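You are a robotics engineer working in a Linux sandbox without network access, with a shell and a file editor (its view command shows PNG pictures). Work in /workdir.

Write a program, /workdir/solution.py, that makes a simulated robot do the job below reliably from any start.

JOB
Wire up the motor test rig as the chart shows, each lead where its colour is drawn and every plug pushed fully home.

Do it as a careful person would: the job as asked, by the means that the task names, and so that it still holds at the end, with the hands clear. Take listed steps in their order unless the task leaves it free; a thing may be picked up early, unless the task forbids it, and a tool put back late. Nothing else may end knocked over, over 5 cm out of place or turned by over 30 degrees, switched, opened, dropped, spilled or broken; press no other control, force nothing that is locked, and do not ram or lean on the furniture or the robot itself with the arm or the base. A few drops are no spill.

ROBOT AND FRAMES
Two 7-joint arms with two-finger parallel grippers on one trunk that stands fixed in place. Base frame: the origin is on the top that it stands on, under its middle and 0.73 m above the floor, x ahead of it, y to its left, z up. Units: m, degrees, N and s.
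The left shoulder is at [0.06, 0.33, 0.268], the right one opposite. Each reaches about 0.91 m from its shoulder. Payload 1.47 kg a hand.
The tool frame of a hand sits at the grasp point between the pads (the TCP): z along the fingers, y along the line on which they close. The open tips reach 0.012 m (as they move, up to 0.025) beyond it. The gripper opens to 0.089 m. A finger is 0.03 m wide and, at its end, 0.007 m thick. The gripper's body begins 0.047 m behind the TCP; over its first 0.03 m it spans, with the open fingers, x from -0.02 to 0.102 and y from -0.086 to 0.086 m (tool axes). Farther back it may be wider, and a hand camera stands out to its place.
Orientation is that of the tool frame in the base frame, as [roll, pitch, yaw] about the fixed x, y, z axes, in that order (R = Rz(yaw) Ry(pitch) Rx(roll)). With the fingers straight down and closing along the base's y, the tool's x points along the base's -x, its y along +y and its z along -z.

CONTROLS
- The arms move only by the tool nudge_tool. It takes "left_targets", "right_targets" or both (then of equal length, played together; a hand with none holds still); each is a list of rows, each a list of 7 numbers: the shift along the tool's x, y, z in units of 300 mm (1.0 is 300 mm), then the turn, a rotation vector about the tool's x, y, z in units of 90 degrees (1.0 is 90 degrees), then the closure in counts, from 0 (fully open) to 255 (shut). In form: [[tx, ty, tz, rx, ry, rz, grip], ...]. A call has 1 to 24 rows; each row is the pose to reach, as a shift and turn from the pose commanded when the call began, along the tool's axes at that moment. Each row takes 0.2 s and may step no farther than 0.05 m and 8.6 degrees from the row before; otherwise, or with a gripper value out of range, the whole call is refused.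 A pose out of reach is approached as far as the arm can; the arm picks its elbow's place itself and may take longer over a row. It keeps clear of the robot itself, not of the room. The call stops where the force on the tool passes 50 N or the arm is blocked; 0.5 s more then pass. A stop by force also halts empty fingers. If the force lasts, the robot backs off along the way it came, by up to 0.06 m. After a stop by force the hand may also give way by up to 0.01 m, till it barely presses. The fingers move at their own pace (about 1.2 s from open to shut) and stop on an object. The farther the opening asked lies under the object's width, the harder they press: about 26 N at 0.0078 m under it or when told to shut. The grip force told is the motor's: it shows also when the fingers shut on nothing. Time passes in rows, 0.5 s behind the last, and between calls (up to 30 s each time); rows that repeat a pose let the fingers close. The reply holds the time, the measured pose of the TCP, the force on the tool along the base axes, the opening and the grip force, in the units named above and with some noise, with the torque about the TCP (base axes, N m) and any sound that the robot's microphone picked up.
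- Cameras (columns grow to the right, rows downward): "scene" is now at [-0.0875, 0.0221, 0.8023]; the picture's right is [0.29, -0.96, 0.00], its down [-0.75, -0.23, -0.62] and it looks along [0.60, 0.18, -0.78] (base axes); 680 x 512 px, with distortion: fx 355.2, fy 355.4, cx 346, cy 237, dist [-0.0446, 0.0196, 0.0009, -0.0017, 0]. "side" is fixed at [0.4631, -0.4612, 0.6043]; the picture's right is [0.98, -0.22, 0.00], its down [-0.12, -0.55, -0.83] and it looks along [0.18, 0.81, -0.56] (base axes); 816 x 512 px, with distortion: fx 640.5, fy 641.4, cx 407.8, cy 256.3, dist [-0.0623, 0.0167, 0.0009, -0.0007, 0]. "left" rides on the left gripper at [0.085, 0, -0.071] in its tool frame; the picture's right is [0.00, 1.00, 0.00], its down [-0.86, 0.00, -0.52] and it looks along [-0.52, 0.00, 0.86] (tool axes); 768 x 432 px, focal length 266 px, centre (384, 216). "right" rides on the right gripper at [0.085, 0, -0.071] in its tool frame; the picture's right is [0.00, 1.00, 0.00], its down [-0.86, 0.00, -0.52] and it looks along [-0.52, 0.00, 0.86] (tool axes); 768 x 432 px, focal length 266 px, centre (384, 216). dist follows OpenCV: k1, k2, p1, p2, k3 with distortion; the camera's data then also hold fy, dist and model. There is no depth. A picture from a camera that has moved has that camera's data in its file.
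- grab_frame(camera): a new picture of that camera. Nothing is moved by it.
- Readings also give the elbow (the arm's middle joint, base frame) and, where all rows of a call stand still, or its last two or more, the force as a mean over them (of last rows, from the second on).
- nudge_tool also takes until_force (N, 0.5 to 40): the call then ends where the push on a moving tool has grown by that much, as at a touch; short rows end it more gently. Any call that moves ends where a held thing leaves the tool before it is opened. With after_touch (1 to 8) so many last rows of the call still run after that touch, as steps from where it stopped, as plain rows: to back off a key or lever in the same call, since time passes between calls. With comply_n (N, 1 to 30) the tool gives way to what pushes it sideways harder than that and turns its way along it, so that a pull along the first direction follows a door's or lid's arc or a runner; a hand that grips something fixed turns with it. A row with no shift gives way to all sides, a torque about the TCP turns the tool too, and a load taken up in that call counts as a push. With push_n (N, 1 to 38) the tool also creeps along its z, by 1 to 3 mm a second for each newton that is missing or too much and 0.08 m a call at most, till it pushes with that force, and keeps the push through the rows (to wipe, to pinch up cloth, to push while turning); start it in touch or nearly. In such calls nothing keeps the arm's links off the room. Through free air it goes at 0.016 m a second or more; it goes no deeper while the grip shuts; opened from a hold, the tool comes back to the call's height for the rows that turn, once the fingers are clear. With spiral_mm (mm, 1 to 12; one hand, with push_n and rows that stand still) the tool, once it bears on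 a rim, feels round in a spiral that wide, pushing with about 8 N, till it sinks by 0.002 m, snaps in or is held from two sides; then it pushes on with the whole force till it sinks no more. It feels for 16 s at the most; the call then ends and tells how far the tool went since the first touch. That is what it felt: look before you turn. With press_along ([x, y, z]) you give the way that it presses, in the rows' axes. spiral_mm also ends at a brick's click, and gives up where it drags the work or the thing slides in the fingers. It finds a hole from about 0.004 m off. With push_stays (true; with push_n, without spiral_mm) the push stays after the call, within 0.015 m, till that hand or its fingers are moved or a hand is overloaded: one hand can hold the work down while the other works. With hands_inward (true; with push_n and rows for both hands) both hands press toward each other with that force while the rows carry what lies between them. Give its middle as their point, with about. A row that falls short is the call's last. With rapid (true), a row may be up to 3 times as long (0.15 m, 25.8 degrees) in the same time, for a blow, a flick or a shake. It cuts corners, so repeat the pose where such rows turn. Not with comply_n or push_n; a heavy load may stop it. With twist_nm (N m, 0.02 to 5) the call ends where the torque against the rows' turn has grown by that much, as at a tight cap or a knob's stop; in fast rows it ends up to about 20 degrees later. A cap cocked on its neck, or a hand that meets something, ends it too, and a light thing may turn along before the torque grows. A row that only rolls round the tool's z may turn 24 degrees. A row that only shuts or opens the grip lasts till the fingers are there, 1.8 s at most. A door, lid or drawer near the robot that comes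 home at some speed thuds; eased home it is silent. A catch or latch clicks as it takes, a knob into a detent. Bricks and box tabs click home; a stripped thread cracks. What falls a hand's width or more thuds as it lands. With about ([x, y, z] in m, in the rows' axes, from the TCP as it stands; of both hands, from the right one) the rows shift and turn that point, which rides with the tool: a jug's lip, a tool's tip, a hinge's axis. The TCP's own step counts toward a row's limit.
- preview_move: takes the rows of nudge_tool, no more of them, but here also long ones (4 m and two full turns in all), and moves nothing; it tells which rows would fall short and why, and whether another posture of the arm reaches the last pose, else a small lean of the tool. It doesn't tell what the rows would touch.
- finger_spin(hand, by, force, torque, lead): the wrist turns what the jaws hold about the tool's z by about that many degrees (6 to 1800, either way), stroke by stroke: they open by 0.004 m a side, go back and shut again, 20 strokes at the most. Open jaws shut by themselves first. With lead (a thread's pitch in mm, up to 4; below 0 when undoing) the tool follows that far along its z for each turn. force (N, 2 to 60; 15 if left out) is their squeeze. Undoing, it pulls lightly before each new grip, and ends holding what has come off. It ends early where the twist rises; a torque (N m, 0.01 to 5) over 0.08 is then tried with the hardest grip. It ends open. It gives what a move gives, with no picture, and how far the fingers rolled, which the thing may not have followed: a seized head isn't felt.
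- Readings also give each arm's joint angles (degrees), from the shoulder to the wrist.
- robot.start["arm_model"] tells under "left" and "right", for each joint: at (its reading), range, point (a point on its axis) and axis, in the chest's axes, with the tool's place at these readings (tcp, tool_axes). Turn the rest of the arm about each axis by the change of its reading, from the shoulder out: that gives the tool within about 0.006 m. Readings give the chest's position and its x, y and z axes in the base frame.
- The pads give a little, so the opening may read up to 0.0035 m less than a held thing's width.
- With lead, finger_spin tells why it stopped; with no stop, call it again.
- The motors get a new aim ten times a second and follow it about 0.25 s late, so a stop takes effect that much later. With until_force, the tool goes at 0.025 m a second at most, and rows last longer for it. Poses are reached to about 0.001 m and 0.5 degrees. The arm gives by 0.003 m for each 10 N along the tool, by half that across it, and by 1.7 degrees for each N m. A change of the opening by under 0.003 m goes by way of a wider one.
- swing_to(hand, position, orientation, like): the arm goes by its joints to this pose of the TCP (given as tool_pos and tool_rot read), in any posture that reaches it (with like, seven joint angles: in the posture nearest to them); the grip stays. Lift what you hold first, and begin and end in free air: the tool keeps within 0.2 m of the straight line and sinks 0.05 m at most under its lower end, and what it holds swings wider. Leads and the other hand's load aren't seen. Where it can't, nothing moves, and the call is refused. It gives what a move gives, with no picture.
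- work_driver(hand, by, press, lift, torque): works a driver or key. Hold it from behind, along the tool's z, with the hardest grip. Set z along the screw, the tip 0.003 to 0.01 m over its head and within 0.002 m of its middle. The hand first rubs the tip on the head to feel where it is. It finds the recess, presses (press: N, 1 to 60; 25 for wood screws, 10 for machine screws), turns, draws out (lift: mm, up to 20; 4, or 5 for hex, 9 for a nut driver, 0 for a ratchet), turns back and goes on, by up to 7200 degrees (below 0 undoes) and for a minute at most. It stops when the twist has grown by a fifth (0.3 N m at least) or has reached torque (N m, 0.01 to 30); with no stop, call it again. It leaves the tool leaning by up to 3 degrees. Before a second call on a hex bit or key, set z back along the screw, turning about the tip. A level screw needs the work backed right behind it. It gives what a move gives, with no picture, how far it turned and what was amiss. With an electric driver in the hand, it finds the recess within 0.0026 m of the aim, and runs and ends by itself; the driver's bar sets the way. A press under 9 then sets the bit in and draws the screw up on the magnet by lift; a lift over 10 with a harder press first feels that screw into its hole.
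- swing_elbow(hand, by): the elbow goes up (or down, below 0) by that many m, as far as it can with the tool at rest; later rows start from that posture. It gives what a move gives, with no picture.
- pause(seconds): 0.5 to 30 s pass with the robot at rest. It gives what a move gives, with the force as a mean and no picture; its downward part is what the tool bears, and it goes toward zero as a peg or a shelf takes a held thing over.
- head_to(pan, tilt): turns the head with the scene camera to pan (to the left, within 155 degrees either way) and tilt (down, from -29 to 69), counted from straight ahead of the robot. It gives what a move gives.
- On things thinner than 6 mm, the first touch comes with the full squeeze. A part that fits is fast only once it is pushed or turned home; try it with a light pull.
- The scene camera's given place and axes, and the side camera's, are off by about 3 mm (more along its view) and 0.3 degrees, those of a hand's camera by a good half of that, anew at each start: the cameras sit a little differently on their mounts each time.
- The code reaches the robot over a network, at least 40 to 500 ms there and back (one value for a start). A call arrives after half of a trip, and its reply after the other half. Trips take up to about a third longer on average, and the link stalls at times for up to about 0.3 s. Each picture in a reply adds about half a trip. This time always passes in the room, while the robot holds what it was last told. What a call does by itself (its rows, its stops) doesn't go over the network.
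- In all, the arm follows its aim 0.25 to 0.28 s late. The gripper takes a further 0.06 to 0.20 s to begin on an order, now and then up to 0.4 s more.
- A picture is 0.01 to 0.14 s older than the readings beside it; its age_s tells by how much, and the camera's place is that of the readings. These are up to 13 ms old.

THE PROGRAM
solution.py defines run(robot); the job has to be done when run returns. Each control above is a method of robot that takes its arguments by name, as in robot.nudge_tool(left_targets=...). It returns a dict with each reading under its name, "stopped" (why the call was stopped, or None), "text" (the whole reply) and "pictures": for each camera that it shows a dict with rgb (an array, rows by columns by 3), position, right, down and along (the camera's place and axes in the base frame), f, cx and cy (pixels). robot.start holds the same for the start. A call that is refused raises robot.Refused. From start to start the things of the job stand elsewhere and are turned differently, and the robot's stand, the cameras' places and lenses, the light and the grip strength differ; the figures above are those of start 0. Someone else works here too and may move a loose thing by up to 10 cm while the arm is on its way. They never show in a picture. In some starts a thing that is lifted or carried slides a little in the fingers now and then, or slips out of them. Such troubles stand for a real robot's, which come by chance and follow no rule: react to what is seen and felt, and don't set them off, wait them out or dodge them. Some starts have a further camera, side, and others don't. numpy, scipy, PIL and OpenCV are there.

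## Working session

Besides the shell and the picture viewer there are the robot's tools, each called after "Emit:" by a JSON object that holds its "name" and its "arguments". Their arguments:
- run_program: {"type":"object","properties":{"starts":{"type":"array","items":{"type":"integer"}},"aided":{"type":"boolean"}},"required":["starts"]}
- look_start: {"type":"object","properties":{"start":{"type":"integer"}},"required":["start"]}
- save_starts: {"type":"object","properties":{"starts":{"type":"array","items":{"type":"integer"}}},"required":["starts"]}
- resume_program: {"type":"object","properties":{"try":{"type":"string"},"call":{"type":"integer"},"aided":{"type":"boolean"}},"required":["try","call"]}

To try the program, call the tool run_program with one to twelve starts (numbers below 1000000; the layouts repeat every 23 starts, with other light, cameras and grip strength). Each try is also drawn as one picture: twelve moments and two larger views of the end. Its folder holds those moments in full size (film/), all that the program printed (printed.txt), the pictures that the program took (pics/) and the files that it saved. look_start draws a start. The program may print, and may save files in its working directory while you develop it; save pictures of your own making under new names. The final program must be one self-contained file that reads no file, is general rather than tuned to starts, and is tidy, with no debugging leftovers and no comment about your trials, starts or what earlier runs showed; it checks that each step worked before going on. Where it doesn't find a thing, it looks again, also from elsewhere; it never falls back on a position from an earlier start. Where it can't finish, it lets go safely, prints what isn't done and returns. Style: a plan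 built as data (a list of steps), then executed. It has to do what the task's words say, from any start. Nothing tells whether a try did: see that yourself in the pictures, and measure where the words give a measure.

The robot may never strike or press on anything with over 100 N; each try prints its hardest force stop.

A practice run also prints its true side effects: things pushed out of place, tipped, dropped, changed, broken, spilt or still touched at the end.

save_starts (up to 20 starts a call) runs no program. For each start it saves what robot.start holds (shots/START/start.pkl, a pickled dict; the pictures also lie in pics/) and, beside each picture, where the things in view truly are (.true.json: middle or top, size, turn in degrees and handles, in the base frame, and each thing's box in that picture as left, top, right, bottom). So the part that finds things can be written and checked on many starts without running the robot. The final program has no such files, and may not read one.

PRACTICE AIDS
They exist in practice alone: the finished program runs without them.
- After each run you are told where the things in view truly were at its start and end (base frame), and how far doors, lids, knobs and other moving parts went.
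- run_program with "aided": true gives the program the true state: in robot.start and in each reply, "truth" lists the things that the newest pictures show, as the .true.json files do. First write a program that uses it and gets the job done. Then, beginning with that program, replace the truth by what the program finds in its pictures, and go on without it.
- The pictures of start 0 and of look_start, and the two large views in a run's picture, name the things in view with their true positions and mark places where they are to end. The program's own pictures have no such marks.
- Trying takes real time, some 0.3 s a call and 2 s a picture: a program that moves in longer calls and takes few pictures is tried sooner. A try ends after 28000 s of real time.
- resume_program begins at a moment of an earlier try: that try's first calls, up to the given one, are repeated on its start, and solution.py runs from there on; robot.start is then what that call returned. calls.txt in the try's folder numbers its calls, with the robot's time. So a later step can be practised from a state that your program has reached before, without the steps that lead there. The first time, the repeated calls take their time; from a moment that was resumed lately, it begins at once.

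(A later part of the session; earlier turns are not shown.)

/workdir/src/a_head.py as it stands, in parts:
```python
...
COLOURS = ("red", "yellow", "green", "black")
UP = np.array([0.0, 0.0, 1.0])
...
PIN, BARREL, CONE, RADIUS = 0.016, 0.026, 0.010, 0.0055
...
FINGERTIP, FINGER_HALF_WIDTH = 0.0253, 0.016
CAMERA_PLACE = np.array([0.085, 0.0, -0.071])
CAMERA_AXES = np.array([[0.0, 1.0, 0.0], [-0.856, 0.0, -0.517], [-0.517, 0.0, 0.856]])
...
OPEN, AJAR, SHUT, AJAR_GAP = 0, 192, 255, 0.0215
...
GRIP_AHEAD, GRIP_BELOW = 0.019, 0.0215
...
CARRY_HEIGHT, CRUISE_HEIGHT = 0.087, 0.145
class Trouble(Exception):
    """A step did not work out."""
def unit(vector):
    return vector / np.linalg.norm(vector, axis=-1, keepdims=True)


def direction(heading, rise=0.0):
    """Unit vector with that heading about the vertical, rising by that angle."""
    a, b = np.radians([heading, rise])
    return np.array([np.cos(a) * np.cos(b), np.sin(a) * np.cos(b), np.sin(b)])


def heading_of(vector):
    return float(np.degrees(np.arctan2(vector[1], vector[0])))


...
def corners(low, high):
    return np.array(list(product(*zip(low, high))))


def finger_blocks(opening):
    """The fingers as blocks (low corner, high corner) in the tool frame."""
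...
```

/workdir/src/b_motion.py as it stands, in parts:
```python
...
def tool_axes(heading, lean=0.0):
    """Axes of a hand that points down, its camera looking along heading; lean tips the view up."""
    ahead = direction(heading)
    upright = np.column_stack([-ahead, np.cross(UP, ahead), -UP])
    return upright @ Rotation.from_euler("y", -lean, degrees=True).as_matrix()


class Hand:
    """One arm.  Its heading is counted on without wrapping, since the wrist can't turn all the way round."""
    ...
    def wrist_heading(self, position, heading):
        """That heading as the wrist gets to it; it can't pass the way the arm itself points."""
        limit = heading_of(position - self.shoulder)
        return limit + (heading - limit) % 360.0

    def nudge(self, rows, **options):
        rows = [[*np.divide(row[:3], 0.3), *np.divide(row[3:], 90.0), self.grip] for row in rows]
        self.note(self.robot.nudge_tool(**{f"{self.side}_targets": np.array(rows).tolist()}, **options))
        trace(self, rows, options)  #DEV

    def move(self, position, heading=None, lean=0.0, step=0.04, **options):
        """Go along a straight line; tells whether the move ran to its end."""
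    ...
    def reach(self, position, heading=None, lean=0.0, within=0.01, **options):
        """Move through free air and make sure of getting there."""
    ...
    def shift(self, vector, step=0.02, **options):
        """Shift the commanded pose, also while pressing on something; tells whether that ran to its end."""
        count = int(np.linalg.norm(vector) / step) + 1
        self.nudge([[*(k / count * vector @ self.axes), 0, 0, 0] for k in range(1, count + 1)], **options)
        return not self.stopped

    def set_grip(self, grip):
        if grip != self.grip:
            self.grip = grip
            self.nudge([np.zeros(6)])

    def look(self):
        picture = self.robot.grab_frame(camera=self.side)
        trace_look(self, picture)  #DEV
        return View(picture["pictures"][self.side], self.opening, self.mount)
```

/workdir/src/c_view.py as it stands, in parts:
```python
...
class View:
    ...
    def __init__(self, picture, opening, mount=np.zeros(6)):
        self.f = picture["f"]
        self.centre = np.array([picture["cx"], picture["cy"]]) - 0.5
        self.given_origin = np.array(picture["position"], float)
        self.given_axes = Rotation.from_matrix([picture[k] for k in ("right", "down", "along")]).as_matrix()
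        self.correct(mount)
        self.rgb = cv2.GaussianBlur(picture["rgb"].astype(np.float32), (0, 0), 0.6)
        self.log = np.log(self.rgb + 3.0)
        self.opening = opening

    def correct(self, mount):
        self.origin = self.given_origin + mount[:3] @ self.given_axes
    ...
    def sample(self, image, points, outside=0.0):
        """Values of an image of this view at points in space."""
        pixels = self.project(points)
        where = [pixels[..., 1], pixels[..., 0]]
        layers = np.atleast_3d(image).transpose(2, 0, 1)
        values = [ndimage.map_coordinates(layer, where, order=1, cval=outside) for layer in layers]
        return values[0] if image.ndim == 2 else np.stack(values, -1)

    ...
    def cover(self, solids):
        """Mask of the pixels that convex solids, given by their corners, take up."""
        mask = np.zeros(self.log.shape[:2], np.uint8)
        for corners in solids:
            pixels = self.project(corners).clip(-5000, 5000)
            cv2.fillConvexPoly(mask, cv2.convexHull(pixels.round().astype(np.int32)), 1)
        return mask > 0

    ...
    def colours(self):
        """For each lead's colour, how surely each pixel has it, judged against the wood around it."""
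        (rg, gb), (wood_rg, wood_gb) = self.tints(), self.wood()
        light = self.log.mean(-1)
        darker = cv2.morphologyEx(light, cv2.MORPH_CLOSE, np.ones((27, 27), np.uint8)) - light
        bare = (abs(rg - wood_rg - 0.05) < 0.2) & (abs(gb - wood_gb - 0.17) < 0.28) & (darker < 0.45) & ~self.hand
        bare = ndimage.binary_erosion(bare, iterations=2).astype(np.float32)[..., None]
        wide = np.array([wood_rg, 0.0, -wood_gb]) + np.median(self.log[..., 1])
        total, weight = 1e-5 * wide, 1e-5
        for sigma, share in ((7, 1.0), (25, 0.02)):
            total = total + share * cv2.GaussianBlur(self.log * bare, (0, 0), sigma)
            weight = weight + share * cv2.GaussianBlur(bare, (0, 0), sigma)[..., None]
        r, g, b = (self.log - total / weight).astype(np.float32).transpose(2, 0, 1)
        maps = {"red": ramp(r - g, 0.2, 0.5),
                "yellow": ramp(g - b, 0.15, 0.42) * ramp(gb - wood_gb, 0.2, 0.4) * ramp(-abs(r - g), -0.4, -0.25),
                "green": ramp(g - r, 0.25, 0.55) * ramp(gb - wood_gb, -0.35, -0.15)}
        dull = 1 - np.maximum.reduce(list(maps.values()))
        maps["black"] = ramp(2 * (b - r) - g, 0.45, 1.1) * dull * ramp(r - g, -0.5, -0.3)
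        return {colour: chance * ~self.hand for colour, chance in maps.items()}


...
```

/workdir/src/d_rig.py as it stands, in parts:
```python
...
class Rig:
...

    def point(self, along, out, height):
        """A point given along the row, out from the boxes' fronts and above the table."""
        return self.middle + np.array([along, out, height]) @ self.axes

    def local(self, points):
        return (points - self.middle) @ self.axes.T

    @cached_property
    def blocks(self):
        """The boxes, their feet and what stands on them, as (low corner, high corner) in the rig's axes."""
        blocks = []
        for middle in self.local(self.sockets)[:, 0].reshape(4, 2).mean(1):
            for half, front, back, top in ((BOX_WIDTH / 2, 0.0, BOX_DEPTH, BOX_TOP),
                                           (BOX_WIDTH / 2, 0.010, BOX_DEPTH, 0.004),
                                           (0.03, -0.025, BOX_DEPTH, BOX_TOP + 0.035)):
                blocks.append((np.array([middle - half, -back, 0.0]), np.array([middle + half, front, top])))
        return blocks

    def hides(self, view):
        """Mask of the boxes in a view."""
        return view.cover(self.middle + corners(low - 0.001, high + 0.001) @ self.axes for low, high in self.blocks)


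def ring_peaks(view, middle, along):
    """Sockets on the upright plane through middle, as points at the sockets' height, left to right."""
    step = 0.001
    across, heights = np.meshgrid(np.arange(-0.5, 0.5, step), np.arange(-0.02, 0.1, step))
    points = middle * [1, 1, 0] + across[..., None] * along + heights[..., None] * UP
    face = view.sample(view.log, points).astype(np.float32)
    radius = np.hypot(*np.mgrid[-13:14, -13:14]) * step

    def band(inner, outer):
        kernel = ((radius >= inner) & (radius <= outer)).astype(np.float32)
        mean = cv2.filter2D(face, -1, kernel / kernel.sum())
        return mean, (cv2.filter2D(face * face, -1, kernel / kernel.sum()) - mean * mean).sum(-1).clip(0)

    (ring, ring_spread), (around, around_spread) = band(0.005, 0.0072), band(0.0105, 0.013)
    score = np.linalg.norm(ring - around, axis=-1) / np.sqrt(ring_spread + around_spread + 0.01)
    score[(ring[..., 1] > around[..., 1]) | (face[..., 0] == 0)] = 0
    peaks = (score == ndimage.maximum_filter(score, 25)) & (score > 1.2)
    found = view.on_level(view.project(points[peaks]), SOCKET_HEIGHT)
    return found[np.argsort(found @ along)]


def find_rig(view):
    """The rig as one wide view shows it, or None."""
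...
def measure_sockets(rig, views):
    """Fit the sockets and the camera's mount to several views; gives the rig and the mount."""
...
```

```bash
cd /workdir && python3 - <<'EOF'
p='src/c_view.py'
s=open(p).read()
s=s.replace('''        self.opening = opening

''','''        self.opening, self.solids = opening, []

''',1)
s=s.replace('''    @cached_property
    def hand(self):
        """Mask of the hand's own fingers and body."""
        to_base = CAMERA_AXES.T @ self.given_axes
        mask = self.cover((corners(low - 0.001, high + 0.001) - CAMERA_PLACE) @ to_base + self.given_origin
                          for low, high in finger_blocks(self.opening))
        mask[-28:] = True
        return mask
''','''    @cached_property
    def hidden(self):
        """Mask of the hand's own fingers and body, and of the known solids."""
        to_base = CAMERA_AXES.T @ self.given_axes
        fingers = [(corners(low - 0.001, high + 0.001) - CAMERA_PLACE) @ to_base + self.given_origin
                   for low, high in finger_blocks(self.opening)]
        mask = self.cover(fingers + self.solids)
        mask[-28:] = True
        return mask

    def shows(self, points):
        return self.sample(self.hidden.astype(np.float32), points, 1.0) < 0.5
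''')
s=s.replace('~self.hand','~self.hidden')
open(p,'w').write(s)
p='src/d_rig.py'
s=open(p).read()
a=s.index('    def hides(self, view):'); b=s.index('def ring_peaks')
s=s[:a]+'''    def plug_block(self, socket):
        """The block that a plug in that socket takes up."""
        middle = self.local(self.sockets[socket])
        return middle - [RADIUS, 0.0, RADIUS], middle + [RADIUS, BARREL + CONE, RADIUS]

    def solid(self, block):
        """The corners of a block, a little enlarged, in the base frame."""
        return self.middle + corners(block[0] - 0.001, block[1] + 0.001) @ self.axes


'''+s[b:]
open(p,'w').write(s)
EOF
cat > src/e_plugs.py <<'EOF'
# ---------------------------------------------------------------- plugs and cables

class Plug(namedtuple("Plug", "front heading rise score")):
    """A plug: the middle of its barrel's front, where its pin points, and how well it was seen."""

    @property
    def axis(self):
        return direction(self.heading, self.rise)

    @property
    def middle(self):
        return self.front - BARREL / 2 * self.axis


def plug_template(angle):
    """Weights, a millimetre a cell, that match a plug's outline about the middle of its barrel."""
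    rows, columns = np.mgrid[-45:46, -45:46] * 0.001
    c, s = np.cos(np.radians(angle)), np.sin(np.radians(angle))
    ahead, aside = columns * c + rows * s - BARREL / 2, abs(rows * c - columns * s)
    template = np.zeros(rows.shape, np.float32)
    for weight, start, end, inner, outer in ((0.5, -0.024, -0.002, 0.0, 0.0025), (0.5, -0.024, -0.002, 0.0025, 0.0048),
                                             (-0.7, -0.024, -0.002, 0.009, 0.012), (-0.3, 0.003, 0.008, 0.0035, 0.006),
                                             (-0.2, 0.020, 0.030, 0.0, 0.003), (0.15, -0.035, -0.028, 0.0, 0.002),
                                             (0.15, -0.055, -0.043, 0.0, 0.002)):
        zone = (ahead >= start) & (ahead <= end) & (aside >= inner) & (aside <= outer)
        template += weight * zone / zone.sum()
    return template / 1.3


def spot_plugs(view, colour, rig):
    """What look like plugs of that colour lying on the table, best first."""
    along, out = np.meshgrid(np.arange(-0.5, 0.5, 0.001), np.arange(-0.1, 0.32, 0.001))
    points = rig.middle + along[..., None] * rig.along + out[..., None] * rig.out + RADIUS * UP
    top = view.sample(view.colours[colour], points).astype(np.float32)
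    angles = np.arange(0, 360, 10)
    scores = np.array([cv2.filter2D(top, -1, plug_template(angle)) for angle in angles])
    best = scores.max(0)
    plugs = []
    for row, column in np.argwhere((best == ndimage.maximum_filter(best, 9)) & (best > 0.5)):
        heading = heading_of(rig.along) - angles[scores[:, row, column].argmax()]
        front = points[row, column] + BARREL / 2 * direction(heading)
        plugs.append(Plug(front, heading, 0.0, float(best[row, column])))
    plugs.sort(key=lambda plug: -plug.score)
    return [plug for k, plug in enumerate(plugs) if not any(overlap(plug, other) for other in plugs[:k])]


def overlap(plug, other):
    gap = plug.middle - other.middle
    return abs(gap @ other.axis) < BARREL and np.linalg.norm(np.cross(gap, other.axis)) < 1.6 * RADIUS


def outline(view, plug):
    """Points round a plug's outline as that view sees it, and the outward directions there."""
    axis, sight = plug.axis, unit(plug.middle - view.origin)
    side = unit(np.cross(axis, sight))
    forward, over = np.cross(sight, side), np.cross(side, axis)
    over = over * np.sign(over @ forward)
    behind = np.r_[np.linspace(0.003, BARREL - 0.003, 8), BARREL + 0.004, BARREL + 0.007, BARREL + CONE]
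    radii = np.r_[[RADIUS] * 8, 0.0034, 0.0029, 0.0022]
    rim = np.radians([42, 49, 56])[:, None]
    points, normals = [], []
    for way in (side, -side):
        points += [plug.front - behind[:, None] * axis + radii[:, None] * way,
                   plug.front + RADIUS * (np.cos(rim) * way + np.sin(rim) * over)]
        normals += [np.tile(way, (len(behind), 1)), unit(np.sin(rim) * forward + np.cos(rim) * way * (over @ forward))]
    return np.vstack(points), np.vstack(normals)


def outline_contrast(view, chance, plug, margin, swell=0.0):
    """How much more of the plug's colour lies inside than outside, at points round its outline."""
    points, normals = outline(view, plug)
    inside, outside = view.sample(chance, points + np.array([swell - margin, swell + margin])[:, None, None] * normals)
    return inside - outside


def fit_plug(views, colour, guess, eye):
    """Fit a plug in space to several views, from a guess that was seen from eye at an unknown distance."""
    def plug_at(x, score=0.0):
        return Plug(x[:3], np.degrees(x[3] / 0.02), np.degrees(x[4] / 0.02), score)

    def misfit(x, maps, margin):
        plug = plug_at(x)
        lowest = min(plug.front[2], plug.front[2] - BARREL * plug.axis[2])
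        contrasts = [outline_contrast(view, chance, plug, margin, x[5]) for view, chance in zip(views, maps)]
        return np.r_[1 - np.concatenate(contrasts), min(lowest - RADIUS, 0) / 0.0005, x[5] / 0.002,
                     0.15 * np.tanh((plug.middle[2] - RADIUS) / 0.002), 0.15 * np.tanh(plug.rise / 3)]

    rough, fine = [[cv2.GaussianBlur(view.colours[colour], (0, 0), sigma) for view in views] for sigma in (2.5, 1.0)]
    fits = []
    for heading in (guess.heading, guess.heading + 180):
        starts = []
        for height, rise in product(np.arange(RADIUS, 0.06, 0.003), (0, -15, 15, -30)):
            middle = eye + (guess.middle - eye) * (eye[2] - height) / (eye[2] - guess.middle[2])
            starts.append(np.r_[middle + BARREL / 2 * direction(heading, rise), np.radians([heading, rise]) * 0.02, 0])
        x = min(starts, key=lambda x: np.sum(misfit(x, rough, 0.002) ** 2))
        for maps, margin in ((rough, 0.002), (fine, 0.001)):
            x = optimize.least_squares(misfit, x, args=(maps, margin), x_scale=0.001, max_nfev=40).x
        plug = plug_at(x)
        score = min(outline_contrast(view, view.colours[colour], plug, 0.0018, x[5]).mean() for view in views)
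        across = np.linspace(-0.002, 0.002, 5)[:, None] * np.cross(plug.axis, UP)
        ends = plug.front + np.array([-0.043, 0.020])[:, None, None] * plug.axis + across
        tail, tip = np.mean([view.sample(view.colours[colour], ends).max(1) for view in views], 0)
        fits.append((score + 0.15 * (tail - tip), plug_at(x, float(score))))
    return max(fits, key=lambda fit: fit[0])[1]


def occupancy(views, colours, points):
    """How surely a lead of one of these colours is at each point: every view that shows the point must agree."""
    shown = np.array([view.shows(points) for view in views])
    values = np.array([[view.sample(view.colours[colour], points) for view in views] for colour in colours])
    return np.where(shown, values, 1.0).min(1).max(0) * (shown.sum(0) >= 2)


def clutter(views, point, heading):
    """The area, in square millimetres, of leads lying where ajar fingers would come down round a point."""
    ahead = direction(heading)
    aside = np.arange(RADIUS + 0.002, AJAR_GAP / 2 + 0.008, 0.0015)
    grid = np.stack(np.meshgrid(np.arange(-0.016, 0.0161, 0.0015), np.r_[aside, -aside],
                                np.arange(0.002, 0.055, 0.002), indexing="ij"), -1)
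    points = point * [1, 1, 0] + grid @ [ahead, np.cross(UP, ahead), UP]
    return (occupancy(views, COLOURS, points).max(-1) > 0.6).sum() * 1.5 ** 2


def headroom(rig, blocks, position, heading):
    """How far an upright hand with ajar fingers could sink from there before it meets one of these blocks."""
    room = np.inf
    for low, high in finger_blocks(AJAR_GAP) + [HAND_BODY]:
        rim = np.stack(np.meshgrid(*np.linspace(low[:2], high[:2], 9).T, high[2]), -1).reshape(-1, 3)
        points = rig.local(position + rim @ tool_axes(heading).T)
        for start, end in blocks:
            if np.any(np.all((points > start - 0.003)[:, :2] & (points < end + 0.003)[:, :2], axis=1)):
                room = min(room, points[0, 2] - end[2])
    return room


EOF
python3 - <<'EOF'
p='/workdir/src/a_head.py'
s=open(p).read()
s=s.replace('''CAMERA_PLACE = np''','''HAND_BODY = np.array([-0.02, -0.086, -0.077]), np.array([0.102, 0.086, -0.047])
CAMERA_PLACE = np''')
open(p,'w').write(s)
for n in ('c_view','d_rig'):
    p=f'/workdir/src/{n}.py'; s=open(p).read().rstrip('\n')+'\n\n\n'; open(p,'w').write(s)
EOF
cat > src/f_job.py <<'EOF'
# ---------------------------------------------------------------- the job

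class Job:
    """What is known so far, and the things that the plan's steps do."""

    def __init__(self, robot):
        self.hand, self.idle_hand = Hand(robot, "left"), Hand(robot, "right")
        self.rig, self.chart, self.seated = None, None, set()

    @property
    def blocks(self):
        return self.rig.blocks + [self.rig.plug_block(socket) for socket in self.seated]

    def look_from(self, position, heading, lean=0.0):
        self.hand.reach(position, self.hand.wrist_heading(position, heading), lean)
        view = self.hand.look()
        view.solids = [self.rig.solid(block) for block in self.blocks] if self.rig else []
        return view

    def rise(self):
        if self.hand.position[2] < CRUISE_HEIGHT - 0.01:
            self.hand.reach(self.hand.position * [1, 1, 0] + CRUISE_HEIGHT * UP)

    def make_room(self):
        self.idle_hand.reach(np.array([0.42, -0.22, 0.33]))
        self.hand.reach(np.array([0.47, 0.36, 0.31]), 330.0)
        self.hand.reach(np.array([0.50, 0.30, 0.30]), 230.0)

    def find_sockets(self):
        rough = find_rig(self.look_from(np.array([0.52, 0.26, 0.28]), 135, -10))
        if rough is None:
            raise Trouble("the boxes aren't in sight")
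        views = [self.look_from(rough.point(along, out, height), rough.facing + turn, lean)
                 for along, out, height, turn, lean in SOCKET_VIEWS]
        self.rig, self.hand.mount = measure_sockets(rough, views)
        log("rig", self.rig.middle, self.rig.facing, self.hand.mount * 1000)  #DEV

    def read_chart(self):
        self.rise()
        self.chart = read_chart(self.look_from(self.rig.point(-0.04, -0.015, 0.2), self.rig.facing, 50), self.rig)
        if self.chart is None:
            raise Trouble("the chart can't be read")

    def plug_in(self, colour):
        hand, rig = self.hand, self.rig
        sockets = [k for k in range(8) if self.chart[k] == colour and k not in self.seated]
        if not sockets:
            return
        self.rise()
        hand.set_grip(OPEN)
        view = self.look_from(rig.point(0, 0.035, 0.21), rig.facing, -20)
        plugs = spot_plugs(view, colour, rig)[:len(sockets)]
        log(colour, sockets, "spotted", [show(rig, plug) for plug in plugs])  #DEV
        if not plugs:
            raise Trouble("no plug in sight")
        plugs.sort(key=lambda plug: -rig.local(plug.middle)[1])
        plug = plugs[0]
        socket = sockets[0]
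        if len(plugs) == 2 and np.cross(plug.axis, plugs[1].middle - plug.middle)[2] > 0:
            socket = sockets[-1]
        hand.grip = AJAR
        ahead = direction(plug.heading)
        aside = np.cross(UP, ahead)
        over = plug.middle * [1, 1, 0] + CRUISE_HEIGHT * UP
        views = [self.look_from(over + 0.045 * ahead + way * 0.06 * aside, plug.heading, -8) for way in (-1, 1)]
        views.append(self.look_from(over, plug.heading))
        plug = fit_plug(views, colour, plug, view.origin)
        grasp = plug.front - GRIP_AHEAD * plug.axis + GRIP_BELOW * UP
        room, mess = headroom(rig, self.blocks, grasp, plug.heading), clutter(views, grasp, plug.heading)
        log("fitted", show(rig, plug), "room", round(room, 4), "clutter", mess, "truth", against_truth(plug, colour))  #DEV
        if plug.score < 0.5 or room < 0:
            raise Trouble("the plug can't be got at")
        heading = hand.wrist_heading(grasp, plug.heading)
        hand.reach(grasp * [1, 1, 0] + CRUISE_HEIGHT * UP, heading)
        hand.reach(grasp * [1, 1, 0] + CARRY_HEIGHT * UP, heading, within=0.001)
        hand.move(grasp, heading, until_force=4)
        if hand.stopped:
            hand.shift(0.001 * UP)
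        height = hand.position[2]
        hand.set_grip(SHUT)
        log("grasped", height, hand.opening)  #DEV
        hand.move(hand.position * [1, 1, 0] + CARRY_HEIGHT * UP, step=0.015)
        hand.look()
        log("in hand", in_hand(hand, colour))  #DEV
        target = rig.sockets[socket] + GRIP_AHEAD * rig.out + (height - plug.middle[2]) * UP
        along, out, _ = rig.local(hand.position)
        if out < 0.07:
            hand.reach(rig.point(along, 0.07, CARRY_HEIGHT))
        facing = hand.wrist_heading(target, rig.facing)
        hand.reach(rig.point(rig.local(target)[0], 0.07, CARRY_HEIGHT), facing, step=0.02)
        hand.look()
        log("in hand", in_hand(hand, colour))  #DEV
        if not 0.009 < hand.opening < 0.015:
            hand.set_grip(AJAR)
            raise Trouble("the plug isn't in the hand")
        hand.reach(target + (PIN + 0.008) * rig.out, facing, within=0.0006)
        hand.shift(-(PIN + 0.012) * rig.out, until_force=5)
        short = (hand.position - target) @ rig.out
        snapped = hand.snapped
        log("first push", short, snapped)  #DEV
        if short > PIN - 0.004:
            hand.nudge([np.zeros(6)] * 4, push_n=14, spiral_mm=6, press_along=[-1, 0, 0])
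            snapped |= hand.snapped
            log("spiral", hand.reading["text"][-500:])  #DEV
        if not snapped:
            hand.shift(-0.025 * rig.out, step=0.003, until_force=14)
            snapped |= hand.snapped
        log("second push", rig.local(hand.position) - rig.local(target), snapped)  #DEV
        hand.shift(0.0004 * (hand.force @ rig.out) * rig.out)
        hand.set_grip(AJAR)
        self.rise()
        if not snapped:
            raise Trouble("the plug didn't snap home")
        self.seated.add(socket)


SOCKET_VIEWS = ((0.06, 0.055, 0.14, 0, 25), (0.14, 0.035, 0.13, 40, 0), (0.0, 0.045, 0.13, -35, 0),
                (-0.14, 0.055, 0.14, 0, 25), (-0.10, 0.045, 0.13, 35, 0), (-0.22, 0.035, 0.13, -40, 0))


def run(robot):
    job = Job(robot)
    job.make_room()
    job.find_sockets()
    job.read_chart()
    for colour in ("green", "yellow", "black", "red"):
        for _ in range(2):
            try:
                job.plug_in(colour)
            except Trouble as trouble:
                print(colour, trouble)
                log("TROUBLE", colour, trouble)  #DEV
                job.hand.set_grip(AJAR)
    job.rise()
    job.look_from(job.rig.point(0, 0.035, 0.21), job.rig.facing, -20)
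EOF
cat > dev/devtail.py <<'EOF'


# ---- development logging
import time as _time
np.set_printoptions(suppress=True, precision=4, linewidth=200)
_LOG = open("log.txt", "w")
_STATE = {"n": 0, "truth": None, "rig": None}


def log(*a):
    print(f"[{_STATE['n']}]", *a, file=_LOG, flush=True)


def trace(hand, rows, options):
    _STATE["n"] += 1
    M = np.array([[1, 1, 0], [1, -1, 0], [0, 0, 2 ** .5]]) / 2 ** .5
    r = hand.reading
    extra = [x for x in r["text"].split("\n") if not x.startswith(("left_", "right_", "time", "chest", "head", "stop", "left joints", "right joints", "truth"))]
    print(f"  .{_STATE['n']} t{r['time']} unz", np.round(M @ hand.position * 1000, 1), f"h{hand.heading:.1f} l{hand.lean:.1f} F",
          np.round(M @ hand.force, 1), "op", hand.opening, options or "", (hand.stopped or "")[:90], str(extra)[:300] if extra else "", file=_LOG, flush=True)


def trace_look(hand, reply):
    _STATE["n"] += 1
    _STATE["truth"] = reply.get("truth")
    print(f"  .{_STATE['n']} look J", hand.reading["left_joint angles"], file=_LOG, flush=True)


def show(rig, plug):
    a = rig.local(plug.front) * 1000
    return f"({a[0]:.0f},{a[1]:.0f},{a[2]:.1f} h{plug.heading % 360:.0f} r{plug.rise:.1f} s{plug.score:.2f})"


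def _true_plugs(colour):
    t = _STATE["truth"] or []
    t = t["things"] if isinstance(t, dict) else t
    return [x for x in t if x["name"] == colour + " test plug"]


def against_truth(plug, colour):
    c = plug.front - 0.010 * plug.axis
    ts = _true_plugs(colour)
    if not ts:
        return None
    t = min(ts, key=lambda x: np.linalg.norm(x["centre"] - c))
    e = (c - t["centre"]) * 1000
    f = direction(plug.heading)
    return f"err ahead {e @ f:.1f} side {e @ np.cross(UP, f):.1f} z {e[2]:.1f} tilt {t['tilt']} {t['foot_top_z']}"


def in_hand(hand, colour):
    ts = _true_plugs(colour)
    if not ts:
        return None
    t = min(ts, key=lambda x: np.linalg.norm(x["centre"] - hand.position))
    return f"{np.round((t['centre'] - hand.position) @ hand.axes * 1000, 1)} tilt {t['tilt']} op {hand.opening}"
EOF
cat > dev/build.py <<'EOF'
import sys,glob,re
s=''.join(open(f).read() for f in sorted(glob.glob('/workdir/src/?_*.py')))
if 'final' in sys.argv:
    s=''.join(l for l in s.splitlines(True) if not l.rstrip().endswith('#DEV'))
else:
    s+=open('/workdir/dev/devtail.py').read()
compile(s,'solution.py','exec')
open('/workdir/solution.py','w').write(s)
print(len(s.splitlines()),'lines')
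EOF
python3 dev/build.py
```

```text
791 lines
```

Emit:
{"name": "run_program", "arguments": {"starts": [0,3,8,14], "aided": true}}

```text
start 0: the program ran to its end; ended at 254 s after 180 calls; force stops 0; side effects: none; picture: runs/010_start0/film.png
truly, at the start (base frame, m): red test lead middle [0.423, 0.081, 0.005]; red test plug middle [0.536, 0.098, 0.006], turned 176.0 degrees; red test plug middle [0.525, 0.139, 0.006], turned -154.0 degrees; yellow test lead middle [0.427, 0.08, 0.004]; yellow test plug middle [0.483, 0.181, 0.006], turned 73.0 degrees; yellow test plug middle [0.444, 0.195, 0.006], turned -176.0 degrees; green test lead middle [0.719, 0.436, 0.002]; green test plug middle [0.619, 0.345, 0.006], turned 50.0 degrees; green test plug middle [0.596, 0.38, 0.006], turned 33.0 degrees; black test lead middle [0.638, 0.324, 0.002]; black test plug middle [0.561, 0.225, 0.006], turned 84.0 degrees; black test plug middle [0.524, 0.245, 0.006], turned 44.0 degrees; wiring chart middle [0.337, 0.504, 0.133], turned 46.0 degrees
truly, at the end (base frame, m): red test lead middle [0.432, 0.166, 0.006]; red test plug middle [0.549, 0.143, 0.006], turned -88.0 degrees; red test plug middle [0.54, 0.157, 0.006], turned -90.0 degrees; yellow test lead middle [0.515, 0.193, 0.013]; yellow test plug middle [0.523, 0.341, 0.042], turned -23.0 degrees; yellow test plug middle [0.413, 0.216, 0.006], turned 21.0 degrees; green test lead middle [0.693, 0.343, 0.011]; green test plug middle [0.559, 0.382, 0.042], turned -165.0 degrees; green test plug middle [0.592, 0.382, 0.006], turned 103.0 degrees; black test lead middle [0.535, 0.144, 0.011]; black test plug middle [0.427, 0.244, 0.042], turned -152.0 degrees; black test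 plug middle [0.514, 0.254, 0.006], turned 62.0 degrees; wiring chart middle [0.319, 0.53, 0.133], turned 38.0 degrees
green the plug can't be got at
yellow the plug didn't snap home
yellow the plug can't be got at
black the plug isn't in the hand
black the plug didn't snap home
red the plug isn't in the hand
red the plug can't be got at

start 3: the program ran to its end; ended at 283 s after 180 calls; force stops 0; side effects: none; picture: runs/010_start3/film.png
truly, at the start (base frame, m): red test lead middle [0.473, 0.137, 0.003]; red test plug middle [0.59, 0.153, 0.006], turned -114.0 degrees; red test plug middle [0.576, 0.185, 0.006], turned -53.0 degrees; yellow test lead middle [0.451, 0.187, 0.003]; yellow test plug middle [0.543, 0.259, 0.006], turned -53.0 degrees; yellow test plug middle [0.51, 0.284, 0.006], turned -76.0 degrees; green test lead middle [0.72, 0.509, 0.002]; green test plug middle [0.658, 0.393, 0.006], turned 68.0 degrees; green test plug middle [0.621, 0.413, 0.006], turned 60.0 degrees; black test lead middle [0.775, 0.323, 0.002]; black test plug middle [0.684, 0.222, 0.006], turned 51.0 degrees; black test plug middle [0.658, 0.254, 0.006], turned 38.0 degrees; wiring chart middle [0.314, 0.489, 0.133], turned 37.0 degrees
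truly, at the end (base frame, m): red test lead middle [0.46, 0.212, 0.028]; red test plug middle [0.498, 0.321, 0.042], turned -130.0 degrees; red test plug middle [0.364, 0.187, 0.042], turned -146.0 degrees; yellow test lead middle [0.536, 0.248, 0.014]; yellow test plug middle [0.556, 0.379, 0.042], turned 158.0 degrees; yellow test plug middle [0.487, 0.303, 0.006], turned 58.0 degrees; green test lead middle [0.72, 0.509, 0.002]; green test plug middle [0.658, 0.393, 0.006], turned 68.0 degrees; green test plug middle [0.621, 0.413, 0.006], turned 60.0 degrees; black test lead middle [0.647, 0.326, 0.02]; black test plug middle [0.462, 0.28, 0.042], turned 53.0 degrees; black test plug middle [0.693, 0.51, 0.042], turned 159.0 degrees; wiring chart middle [0.297, 0.498, 0.133], turned 32.0 degrees
green the plug can't be got at
green the plug can't be got at
yellow the plug can't be got at
black the plug didn't snap home
black the plug didn't snap home

start 8: the program ran to its end; ended at 309 s after 196 calls; force stops 0; side effects: none; picture: runs/010_start8/film.png
truly, at the start (base frame, m): red test lead middle [0.465, 0.081, 0.002]; red test plug middle [0.559, 0.149, 0.006], turned -124.0 degrees; red test plug middle [0.529, 0.178, 0.006], turned -166.0 degrees; yellow test lead middle [0.472, 0.207, 0.002]; yellow test plug middle [0.565, 0.276, 0.006], turned -116.0 degrees; yellow test plug middle [0.534, 0.305, 0.006], turned -147.0 degrees; green test lead middle [0.708, 0.438, 0.003]; green test plug middle [0.636, 0.323, 0.006], turned -131.0 degrees; green test plug middle [0.604, 0.35, 0.006], turned 56.0 degrees; black test lead middle [0.686, 0.34, 0.003]; black test plug middle [0.657, 0.207, 0.006], turned 145.0 degrees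; black test plug middle [0.618, 0.223, 0.006], turned 147.0 degrees; wiring chart middle [0.351, 0.545, 0.133], turned 47.0 degrees
truly, at the end (base frame, m): red test lead middle [0.607, 0.239, 0.013]; red test plug middle [0.498, 0.321, 0.042], turned -160.0 degrees; red test plug middle [0.512, 0.175, 0.006], turned -91.0 degrees; yellow test lead middle [0.49, 0.227, 0.042]; yellow test plug middle [0.558, 0.376, 0.042], turned 44.0 degrees; yellow test plug middle [0.402, 0.225, 0.042], turned -119.0 degrees; green test lead middle [0.71, 0.412, 0.009]; green test plug middle [0.598, 0.413, 0.042], turned -125.0 degrees; green test plug middle [0.604, 0.35, 0.006], turned 133.0 degrees; black test lead middle [0.675, 0.318, 0.004]; black test plug middle [0.584, 0.21, 0.006], turned -41.0 degrees; black test plug middle [0.585, 0.23, 0.006], turned -29.0 degrees; wiring chart middle [0.351, 0.545, 0.133], turned 47.0 degrees
green the plug didn't snap home
green the plug can't be got at
yellow the plug didn't snap home
black the plug isn't in the hand
black the plug can't be got at
red the plug isn't in the hand

start 14: the program ran to its end; ended at 300 s after 214 calls; force stops 0; side effects: none; picture: runs/010_start14/film.png
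truly, at the start (base frame, m): red test lead middle [0.417, 0.113, 0.003]; red test plug middle [0.537, 0.123, 0.006], turned -155.0 degrees; red test plug middle [0.518, 0.159, 0.006], turned 11.0 degrees; yellow test lead middle [0.45, 0.198, 0.004]; yellow test plug middle [0.542, 0.267, 0.006], turned -49.0 degrees; yellow test plug middle [0.512, 0.297, 0.006], turned -51.0 degrees; green test lead middle [0.668, 0.337, 0.003]; green test plug middle [0.62, 0.211, 0.006], turned 60.0 degrees; green test plug middle [0.583, 0.232, 0.006], turned 90.0 degrees; black test lead middle [0.767, 0.433, 0.002]; black test plug middle [0.682, 0.327, 0.006], turned 62.0 degrees; black test plug middle [0.654, 0.358, 0.006], turned 60.0 degrees; wiring chart middle [0.329, 0.534, 0.133], turned 61.0 degrees
truly, at the end (base frame, m): red test lead middle [0.6, 0.242, 0.016]; red test plug middle [0.5, 0.318, 0.042], turned -89.0 degrees; red test plug middle [0.55, 0.305, 0.007], turned 103.0 degrees; yellow test lead middle [0.582, 0.264, 0.011]; yellow test plug middle [0.556, 0.379, 0.042], turned -140.0 degrees; yellow test plug middle [0.535, 0.348, 0.006], turned -11.0 degrees; green test lead middle [0.706, 0.417, 0.027]; green test plug middle [0.594, 0.417, 0.042], turned 42.0 degrees; green test plug middle [0.653, 0.474, 0.042], turned 40.0 degrees; black test lead middle [0.648, 0.33, 0.021]; black test plug middle [0.461, 0.282, 0.042], turned -46.0 degrees; black test plug middle [0.693, 0.51, 0.042], turned 44.0 degrees; wiring chart middle [0.329, 0.56, 0.133], turned 56.0 degrees
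green the plug didn't snap home
yellow the plug can't be got at
black the plug didn't snap home
red the plug didn't snap home
red the plug isn't in the hand
```

```bash
cd /workdir; head -120 runs/010_start0/log.txt | cut -c1-250
```

```text
  .1 t1.9 unz [138.4 451.3 329.5] h360.0 l0.1 F [-0.3  0.   0.9] op 0.0887   
  .2 t3.3 unz [587.4  78.6 309.5] h329.9 l-0.1 F [-0.5  0.5  0.9] op 0.0887   
  .3 t6.5 unz [565.4 140.9 300.6] h230.0 l-0.4 F [-0.4 -0.3  0.3] op 0.0887   
  .4 t9.6 unz [552.  183.8 280.7] h135.0 l-10.2 F [ 0.4 -0.4  0.1] op 0.0887   
  .5 look J [-24.2, -9.8, 28.1, 119.7, 12.7, 61.6, -46.4]
  .6 t11.8 unz [627.6 169.6 139.1] h135.3 l25.1 F [-0.2 -0.1  0.2] op 0.0887   
  .7 look J [-13.5, 29.8, 26.1, 93.6, -26.0, 82.7, -24.1]
  .8 t13.9 unz [709.2 150.3 129.3] h175.2 l0.1 F [-0.1  0.9  0.1] op 0.0887   
  .9 look J [-27.4, 23.2, 23.1, 105.4, -10.9, 53.7, -4.3]
  .10 t16.7 unz [570.  158.5 130.5] h100.2 l0.2 F [-0.7  0.   0.1] op 0.0887   
  .11 look J [-32.3, 6.4, 37.8, 128.1, -5.7, 46.9, -70.7]
  .12 t19.0 unz [428.2 170.3 139.7] h135.1 l24.8 F [-0.   0.6  0.5] op 0.0887   
  .13 look J [-16.4, 14.3, 45.6, 117.9, -16.7, 77.3, -7.1]
  .14 t21.0 unz [470.8 160.2 130.8] h170.3 l0.1 F [-0.7  0.4  0. ] op 0.0887   
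  .15 look J [-24.9, -6.2, 40.5, 139.5, 6.1, 45.4, 1.5]
  .16 t23.9 unz [347.5 151.5 130.5] h95.1 l0.2 F [-0.1 -0.7 -0.1] op 0.0887   
  .17 look J [-2.6, -17.9, 36.1, 149.3, 14.2, 46.2, -62.6]
[17] rig [0.4839 0.3209 0.    ] 135.07678583625818 [-0.0898 -0.1669 -1.6372 -0.5643 -0.4836 -0.9885]
  .18 t25.5 unz [348.3 151.2 144.3] h95.3 l0.0 F [-0.1  0.4  0. ] op 0.0887   
  .19 t28.0 unz [529.6 101.3 197.7] h134.8 l49.7 F [-0.6 -0.2  0.4] op 0.0887   
  .20 look J [-12.7, 25.7, 36.7, 98.8, -29.9, 109.4, -14.3]
  .21 t32.7 unz [569.2 149.8 212.8] h135.3 l-19.6 F [ 0.2  0.2 -0.3] op 0.0887   
  .22 look J [-31.4, -13.1, 29.3, 135.8, 29.4, 45.7, -65.6]
[22] green [5, 6] spotted ['(101,79,5.5 h215 r0.0 s0.97)', '(109,37,5.5 h215 r0.0 s0.97)']
  .23 t37.1 unz [649.1 129.9 143.2] h215.1 l-7.9 F [ 0.4 -0.6  0.4] op 0.0219   
  .24 look J [-40.4, 7.6, 38.0, 126.3, -13.2, 41.5, 41.7]
  .25 t39.3 unz [630.  245.4 146.4] h215.0 l-8.0 F [-0.3 -0.3 -0.6] op 0.0219   
  .26 look J [-27.4, 22.9, 38.9, 108.2, -25.8, 50.4, 59.6]
  .27 t40.5 unz [680.7 198.2 145.3] h215.0 l0.1 F [ 0.2 -0.8 -0.2] op 0.0219   
  .28 look J [-33.9, 26.9, 38.1, 101.6, -18.9, 58.0, 46.3]
[28] fitted (102,78,5.7 h214 r-0.9 s1.00) room 0.0025 clutter 22.5 truth err ahead 0.5 side 1.4 z -0.2 tilt 90 [0.0, 0.011]
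  .29 t43.5 unz [690.6 196.  144.6] h214.6 l-0.2 F [0.7 0.1 0.2] op 0.0219   
  .30 t44.5 unz [691.3 198.9  89. ] h214.2 l-0.2 F [0.4 0.6 0.7] op 0.0219   
  .31 t45.5 unz [688.5 195.5  86.2] h214.4 l0.1 F [-0.   0.6 -0.6] op 0.0219   
  .32 t46.3 unz [690.  196.2  86.5] h214.4 l0.1 F [ 0.2 -0.1  0.7] op 0.0219   
  .33 t49.3 unz [691.7 196.   27.4] h214.4 l-0.1 F [-0.  -0.4 -0.3] op 0.0219 {'until_force': 4}  
  .34 t50.6 unz [691.6 196.2  27.9] h214.4 l-0.1 F [-0.5  0.6  0.4] op 0.0113   
[34] grasped 0.0274 0.0113
  .35 t52.0 unz [688.9 196.1  86.3] h214.3 l-0.0 F [ 0.4 -0.7  0.4] op 0.0113   
  .36 look J [-33.2, 33.2, 36.2, 103.1, -24.3, 51.6, 48.2]
[36] in hand [-9.5  0.1 21.3] tilt 90 op 0.0113
  .37 t54.8 unz [664.2 185.   86.4] h135.4 l-0.0 F [ 0.4 -0.9 -0.8] op 0.0113   
  .38 look J [-46.2, 34.9, 51.3, 109.1, -34.3, 52.6, -22.7]
[38] in hand [-10.4   0.2  21.4] tilt 90 op 0.0113
  .39 t56.1 unz [663.6 156.9  63.8] h135.0 l0.0 F [-0.4  0.4  0.9] op 0.0113   
  .40 t57.0 unz [664.5 157.9  64.8] h134.9 l0.1 F [ 0.5  0.1 -0.7] op 0.0113   
  .41 t57.8 unz [664.5 158.4  63.3] h134.9 l-0.2 F [-0.8  0.1  0.4] op 0.0113   
  .42 t58.6 unz [664.5 158.5  64.4] h135.4 l-0.2 F [-0.7 -0.1 -0.4] op 0.0113   
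  .43 t59.5 unz [663.3 158.7  64. ] h134.9 l0.1 F [-0.4 -0.1 -0.1] op 0.0113   
  .44 t60.9 unz [663.1 150.6  63.6] h135.0 l0.0 F [ 1.5  1.9 -0.1] op 0.0113 {'until_force': 5} stopped in row 2 (left hand): the force on the tool changed by as much as was asked; the c 
[44] first push 0.016606024109368858 False
  .45 t65.0 unz [664.8 134.5  64.5] h135.0 l-2.2 F [ 1.5  1.5 -0.2] op 0.0113 {'push_n': 14, 'spiral_mm': 6, 'press_along': [-1, 0, 0]} stopped in row 4 (left hand): it sank and bears again, or is held from two sides; the comm ['the left tool went si
[45] spiral _joint angles: [17.8, -20.5, -0.7, 120.7, -0.2, 79.7, -162.8]
right_elbow: [0.0082, -0.346, 0.5592]
left joints allow a turn about the tool's z of: [170.0, -230.0]
the left tool went since the first touch: [-0.0098, 0.0125, 0.0004]
chest position: [-0.0, 0.0002, 0.2681]
chest axes: [[1.0, 0.0, 0.0], [0.0, 1.0, 0.0], [0.0, 0.0, 1.0]]
head pan, tilt: [17.0, 51.3]
heard: snap
stopped in row 4 (left hand): it sank and bears again, or is held from two sides; the commanded pose is now the measured one
[45] second push [0.0008 0.0005 0.0005] True
  .46 t65.8 unz [664.8 134.5  64.5] h134.9 l-2.2 F [-0.   0.6  1.1] op 0.0113   
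  .47 t66.9 unz [664.8 134.4  64.4] h134.9 l-2.2 F [-0.6  0.4 -0.1] op 0.0218   
  .48 t68.1 unz [666.4 135.4 146. ] h134.9 l-0.2 F [ 0.1 -0.6 -0.6] op 0.0218   
  .49 t70.0 unz [666.4 135.5 145.6] h134.9 l-0.1 F [-0.1 -0.3  1.5] op 0.0885   
  .50 t71.3 unz [569.4 149.3 210.6] h135.3 l-20.0 F [ 0.  -0.6  0.3] op 0.0885   
  .51 look J [-116.2, 25.6, 118.2, 137.6, -13.9, 40.5, -33.8]
[51] green [6] spotted ['(112,31,5.5 h195 r0.0 s0.90)']
  .52 t75.0 unz [681.7  78.1 142.4] h195.1 l-7.7 F [ 0.2 -0.2 -0.1] op 0.0212   
  .53 look J [-127.3, -11.1, 114.8, 128.3, 15.4, 40.2, -7.5]
  .54 t76.4 unz [622.3 182.7 143.2] h195.0 l-7.9 F [ 0.8 -0.1  0.5] op 0.0212   
  .55 look J [-117.3, -17.9, 117.9, 122.8, 19.5, 42.6, 4.1]
  .56 t77.8 unz [691.5 152.7 143.9] h195.1 l0.0 F [-0.6  0.2 -0.4] op 0.0212   
  .57 look J [-138.3, -28.5, 125.8, 106.9, 27.4, 58.6, -9.0]
[57] fitted (111,32,5.5 h197 r-0.1 s1.00) room -0.033 clutter 0.0 truth err ahead 0.3 side 0.9 z -0.5 tilt 90 [0.0, 0.011]
[57] TROUBLE green the plug can't be got at
  .58 t81.4 unz [691.3 152.8 144. ] h195.1 l-0.1 F [0.7 0.3 0.4] op 0.089   
  .59 t83.7 unz [568.4 148.8 213.4] h134.7 l-19.8 F [-0.6 -0.2 -0.1] op 0.089   
  .60 look J [-121.7, 22.3, 123.4, 137.5, -7.7, 40.7, -38.8]
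[60] yellow [1, 4] spotted ['(-91,97,5.5 h65 r0.0 s0.99)', '(-112,57,5.5 h75 r0.0 s0.97)']
  .61 t87.6 unz [531.7 256.8 145.4] h65.5 l-8.3 F [ 0.2 -0.1  0.6] op 0.0224   
  .62 look J [-44.2, 29.9, 63.8, 111.3, -21.9, 57.8, -85.7]
  .63 t89.3 unz [488.4 145.7 143.2] h65.2 l-8.1 F [ 0.8 -0.5  0.5] op 0.0224   
  .64 look J [-95.4, 19.5, 106.4, 137.5, -14.0, 50.7, -93.5]
  .65 t91.4 unz [466.2 215.3 145.1] h64.9 l0.2 F [0.9 0.9 0.2] op 0.0224   
  .66 look J [-90.8, -6.6, 109.9, 128.7, 7.8, 49.5, -101.1]
[66] fitted (-91,95,6.1 h66 r-0.8 s1.00) room inf clutter 0.0 truth err ahead -0.5 side -0.0 z 0.3 tilt 90 [0.0, 0.011]
  .67 t94.6 unz [460.1 217.7 145.2] h66.2 l0.2 F [ 0.4 -0.4 -0.6] op 0.0224   
  .68 t95.6 unz [460.  217.4  87.5] h66.5 l-0.2 F [-0.1  0.6  0.5] op 0.0224   
  .69 t98.7 unz [461.2 215.7  28. ] h66.6 l0.2 F [ 0.2 -0.1  0.1] op 0.0224 {'until_force': 4}  
  .70 t100.0 unz [461.1 215.9  28. ] h66.6 l0.2 F [ 0.1 -1.1  0. ] op 0.0114   
[70] grasped 0.028 0.0114
  .71 t101.4 unz [460.5 215.4  87.4] h66.5 l-0.1 F [0.8 0.6 0.2] op 0.0114   
  .72 look J [-99.0, -17.2, 119.0, 131.6, 22.8, 42.3, -109.6]
[72] in hand [-9.7 -0.3 22.4] tilt 88 op 0.0114
  .73 t104.0 unz [610.5 185.7  87.2] h134.8 l-0.2 F [0.4 0.  0.4] op 0.0114   
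  .74 look J [-118.1, -36.0, 115.7, 117.2, 41.5, 53.3, -70.4]
[74] in hand [-9.  -0.4 22.2] tilt 88 op 0.0114
  .75 t105.0 unz [609.1 158.7  65.2] h135.2 l-0.2 F [ 0.1 -0.4 -0.3] op 0.0114   
  .76 t105.9 unz [611.  158.2  63.6] h135.2 l0.3 F [ 0.   0.8 -0.3] op 0.0114   
  .77 t106.7 unz [610.3 157.9  63.7] h135.2 l0.1 F [-0.1 -0.5 -0.2] op 0.0114   
  .78 t108.4 unz [610.7 142.5  64.6] h135.0 l0.1 F [-0.1 -2.6  1.6] op 0.0114 {'until_force': 5} stopped in row 2 (left hand): the force on the tool changed by as much as was asked; the c 
[78] first push 0.008356202222917532 False
  .79 t110.5 unz [610.4 137.1  64.9] h134.7 l-0.3 F [ 0.3 -2.1  3.7] op 0.0114 {'until_force': 14} stopped in row 7 (left hand): the force on the tool changed by as much as was asked; the c 
[79] second push [0.0004 0.003  0.0008] False
  .80 t111.3 unz [610.9 137.3  64.5] h135.2 l0.3 F [-0.1 -2.7  3.7] op 0.0114   
  .81 t113.2 unz [610.9 137.4  64.4] h135.1 l0.4 F [0.1 0.6 0.1] op 0.022   
  .82 t114.4 unz [610.4 136.6 144.5] h135.0 l-0.4 F [-0.1  0.5  0.8] op 0.022   
[82] TROUBLE yellow the plug didn't snap home
  .83 t116.2 unz [610.9 136.6 144.5] h135.1 l-0.3 F [-0.4  0.8 -1.2] op 0.0889   
  .84 t117.5 unz [569.  149.8 209. ] h135.2 l-20.1 F [0.3 0.1 0.6] op 0.0889   
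  .85 look J [-68.0, -25.0, 61.7, 134.6, 48.1, 54.3, -79.1]
[85] yellow [1, 4] spotted ['(-121,14,5.5 h105 r0.0 s0.99)', '(49,11,5.5 h125 r0.0 s0.86)']
  .86 t120.7 unz [515.6 131.4 144.6] h104.6 l-7.9 F [ 0.1 -0.3  0.3] op 0.0215   
  .87 look J [-65.8, -21.5, 68.8, 139.4, 35.8, 52.2, -96.7]
  .88 t122.3 unz [411.5  71.7 143.5] h105.2 l-8.3 F [-0.5  0.4 -0.3] op 0.0215   
  .89 look J [-38.5, -47.9, 50.4, 158.3, 48.9, 64.3, -98.8]
  .90 t123.6 unz [440.8 141.8 145.2] h105.3 l0.1 F [0.4 0.4 0. ] op 0.0215   
  .91 look J [-55.6, -36.8, 70.3, 141.7, 40.6, 59.8, -87.7]
```

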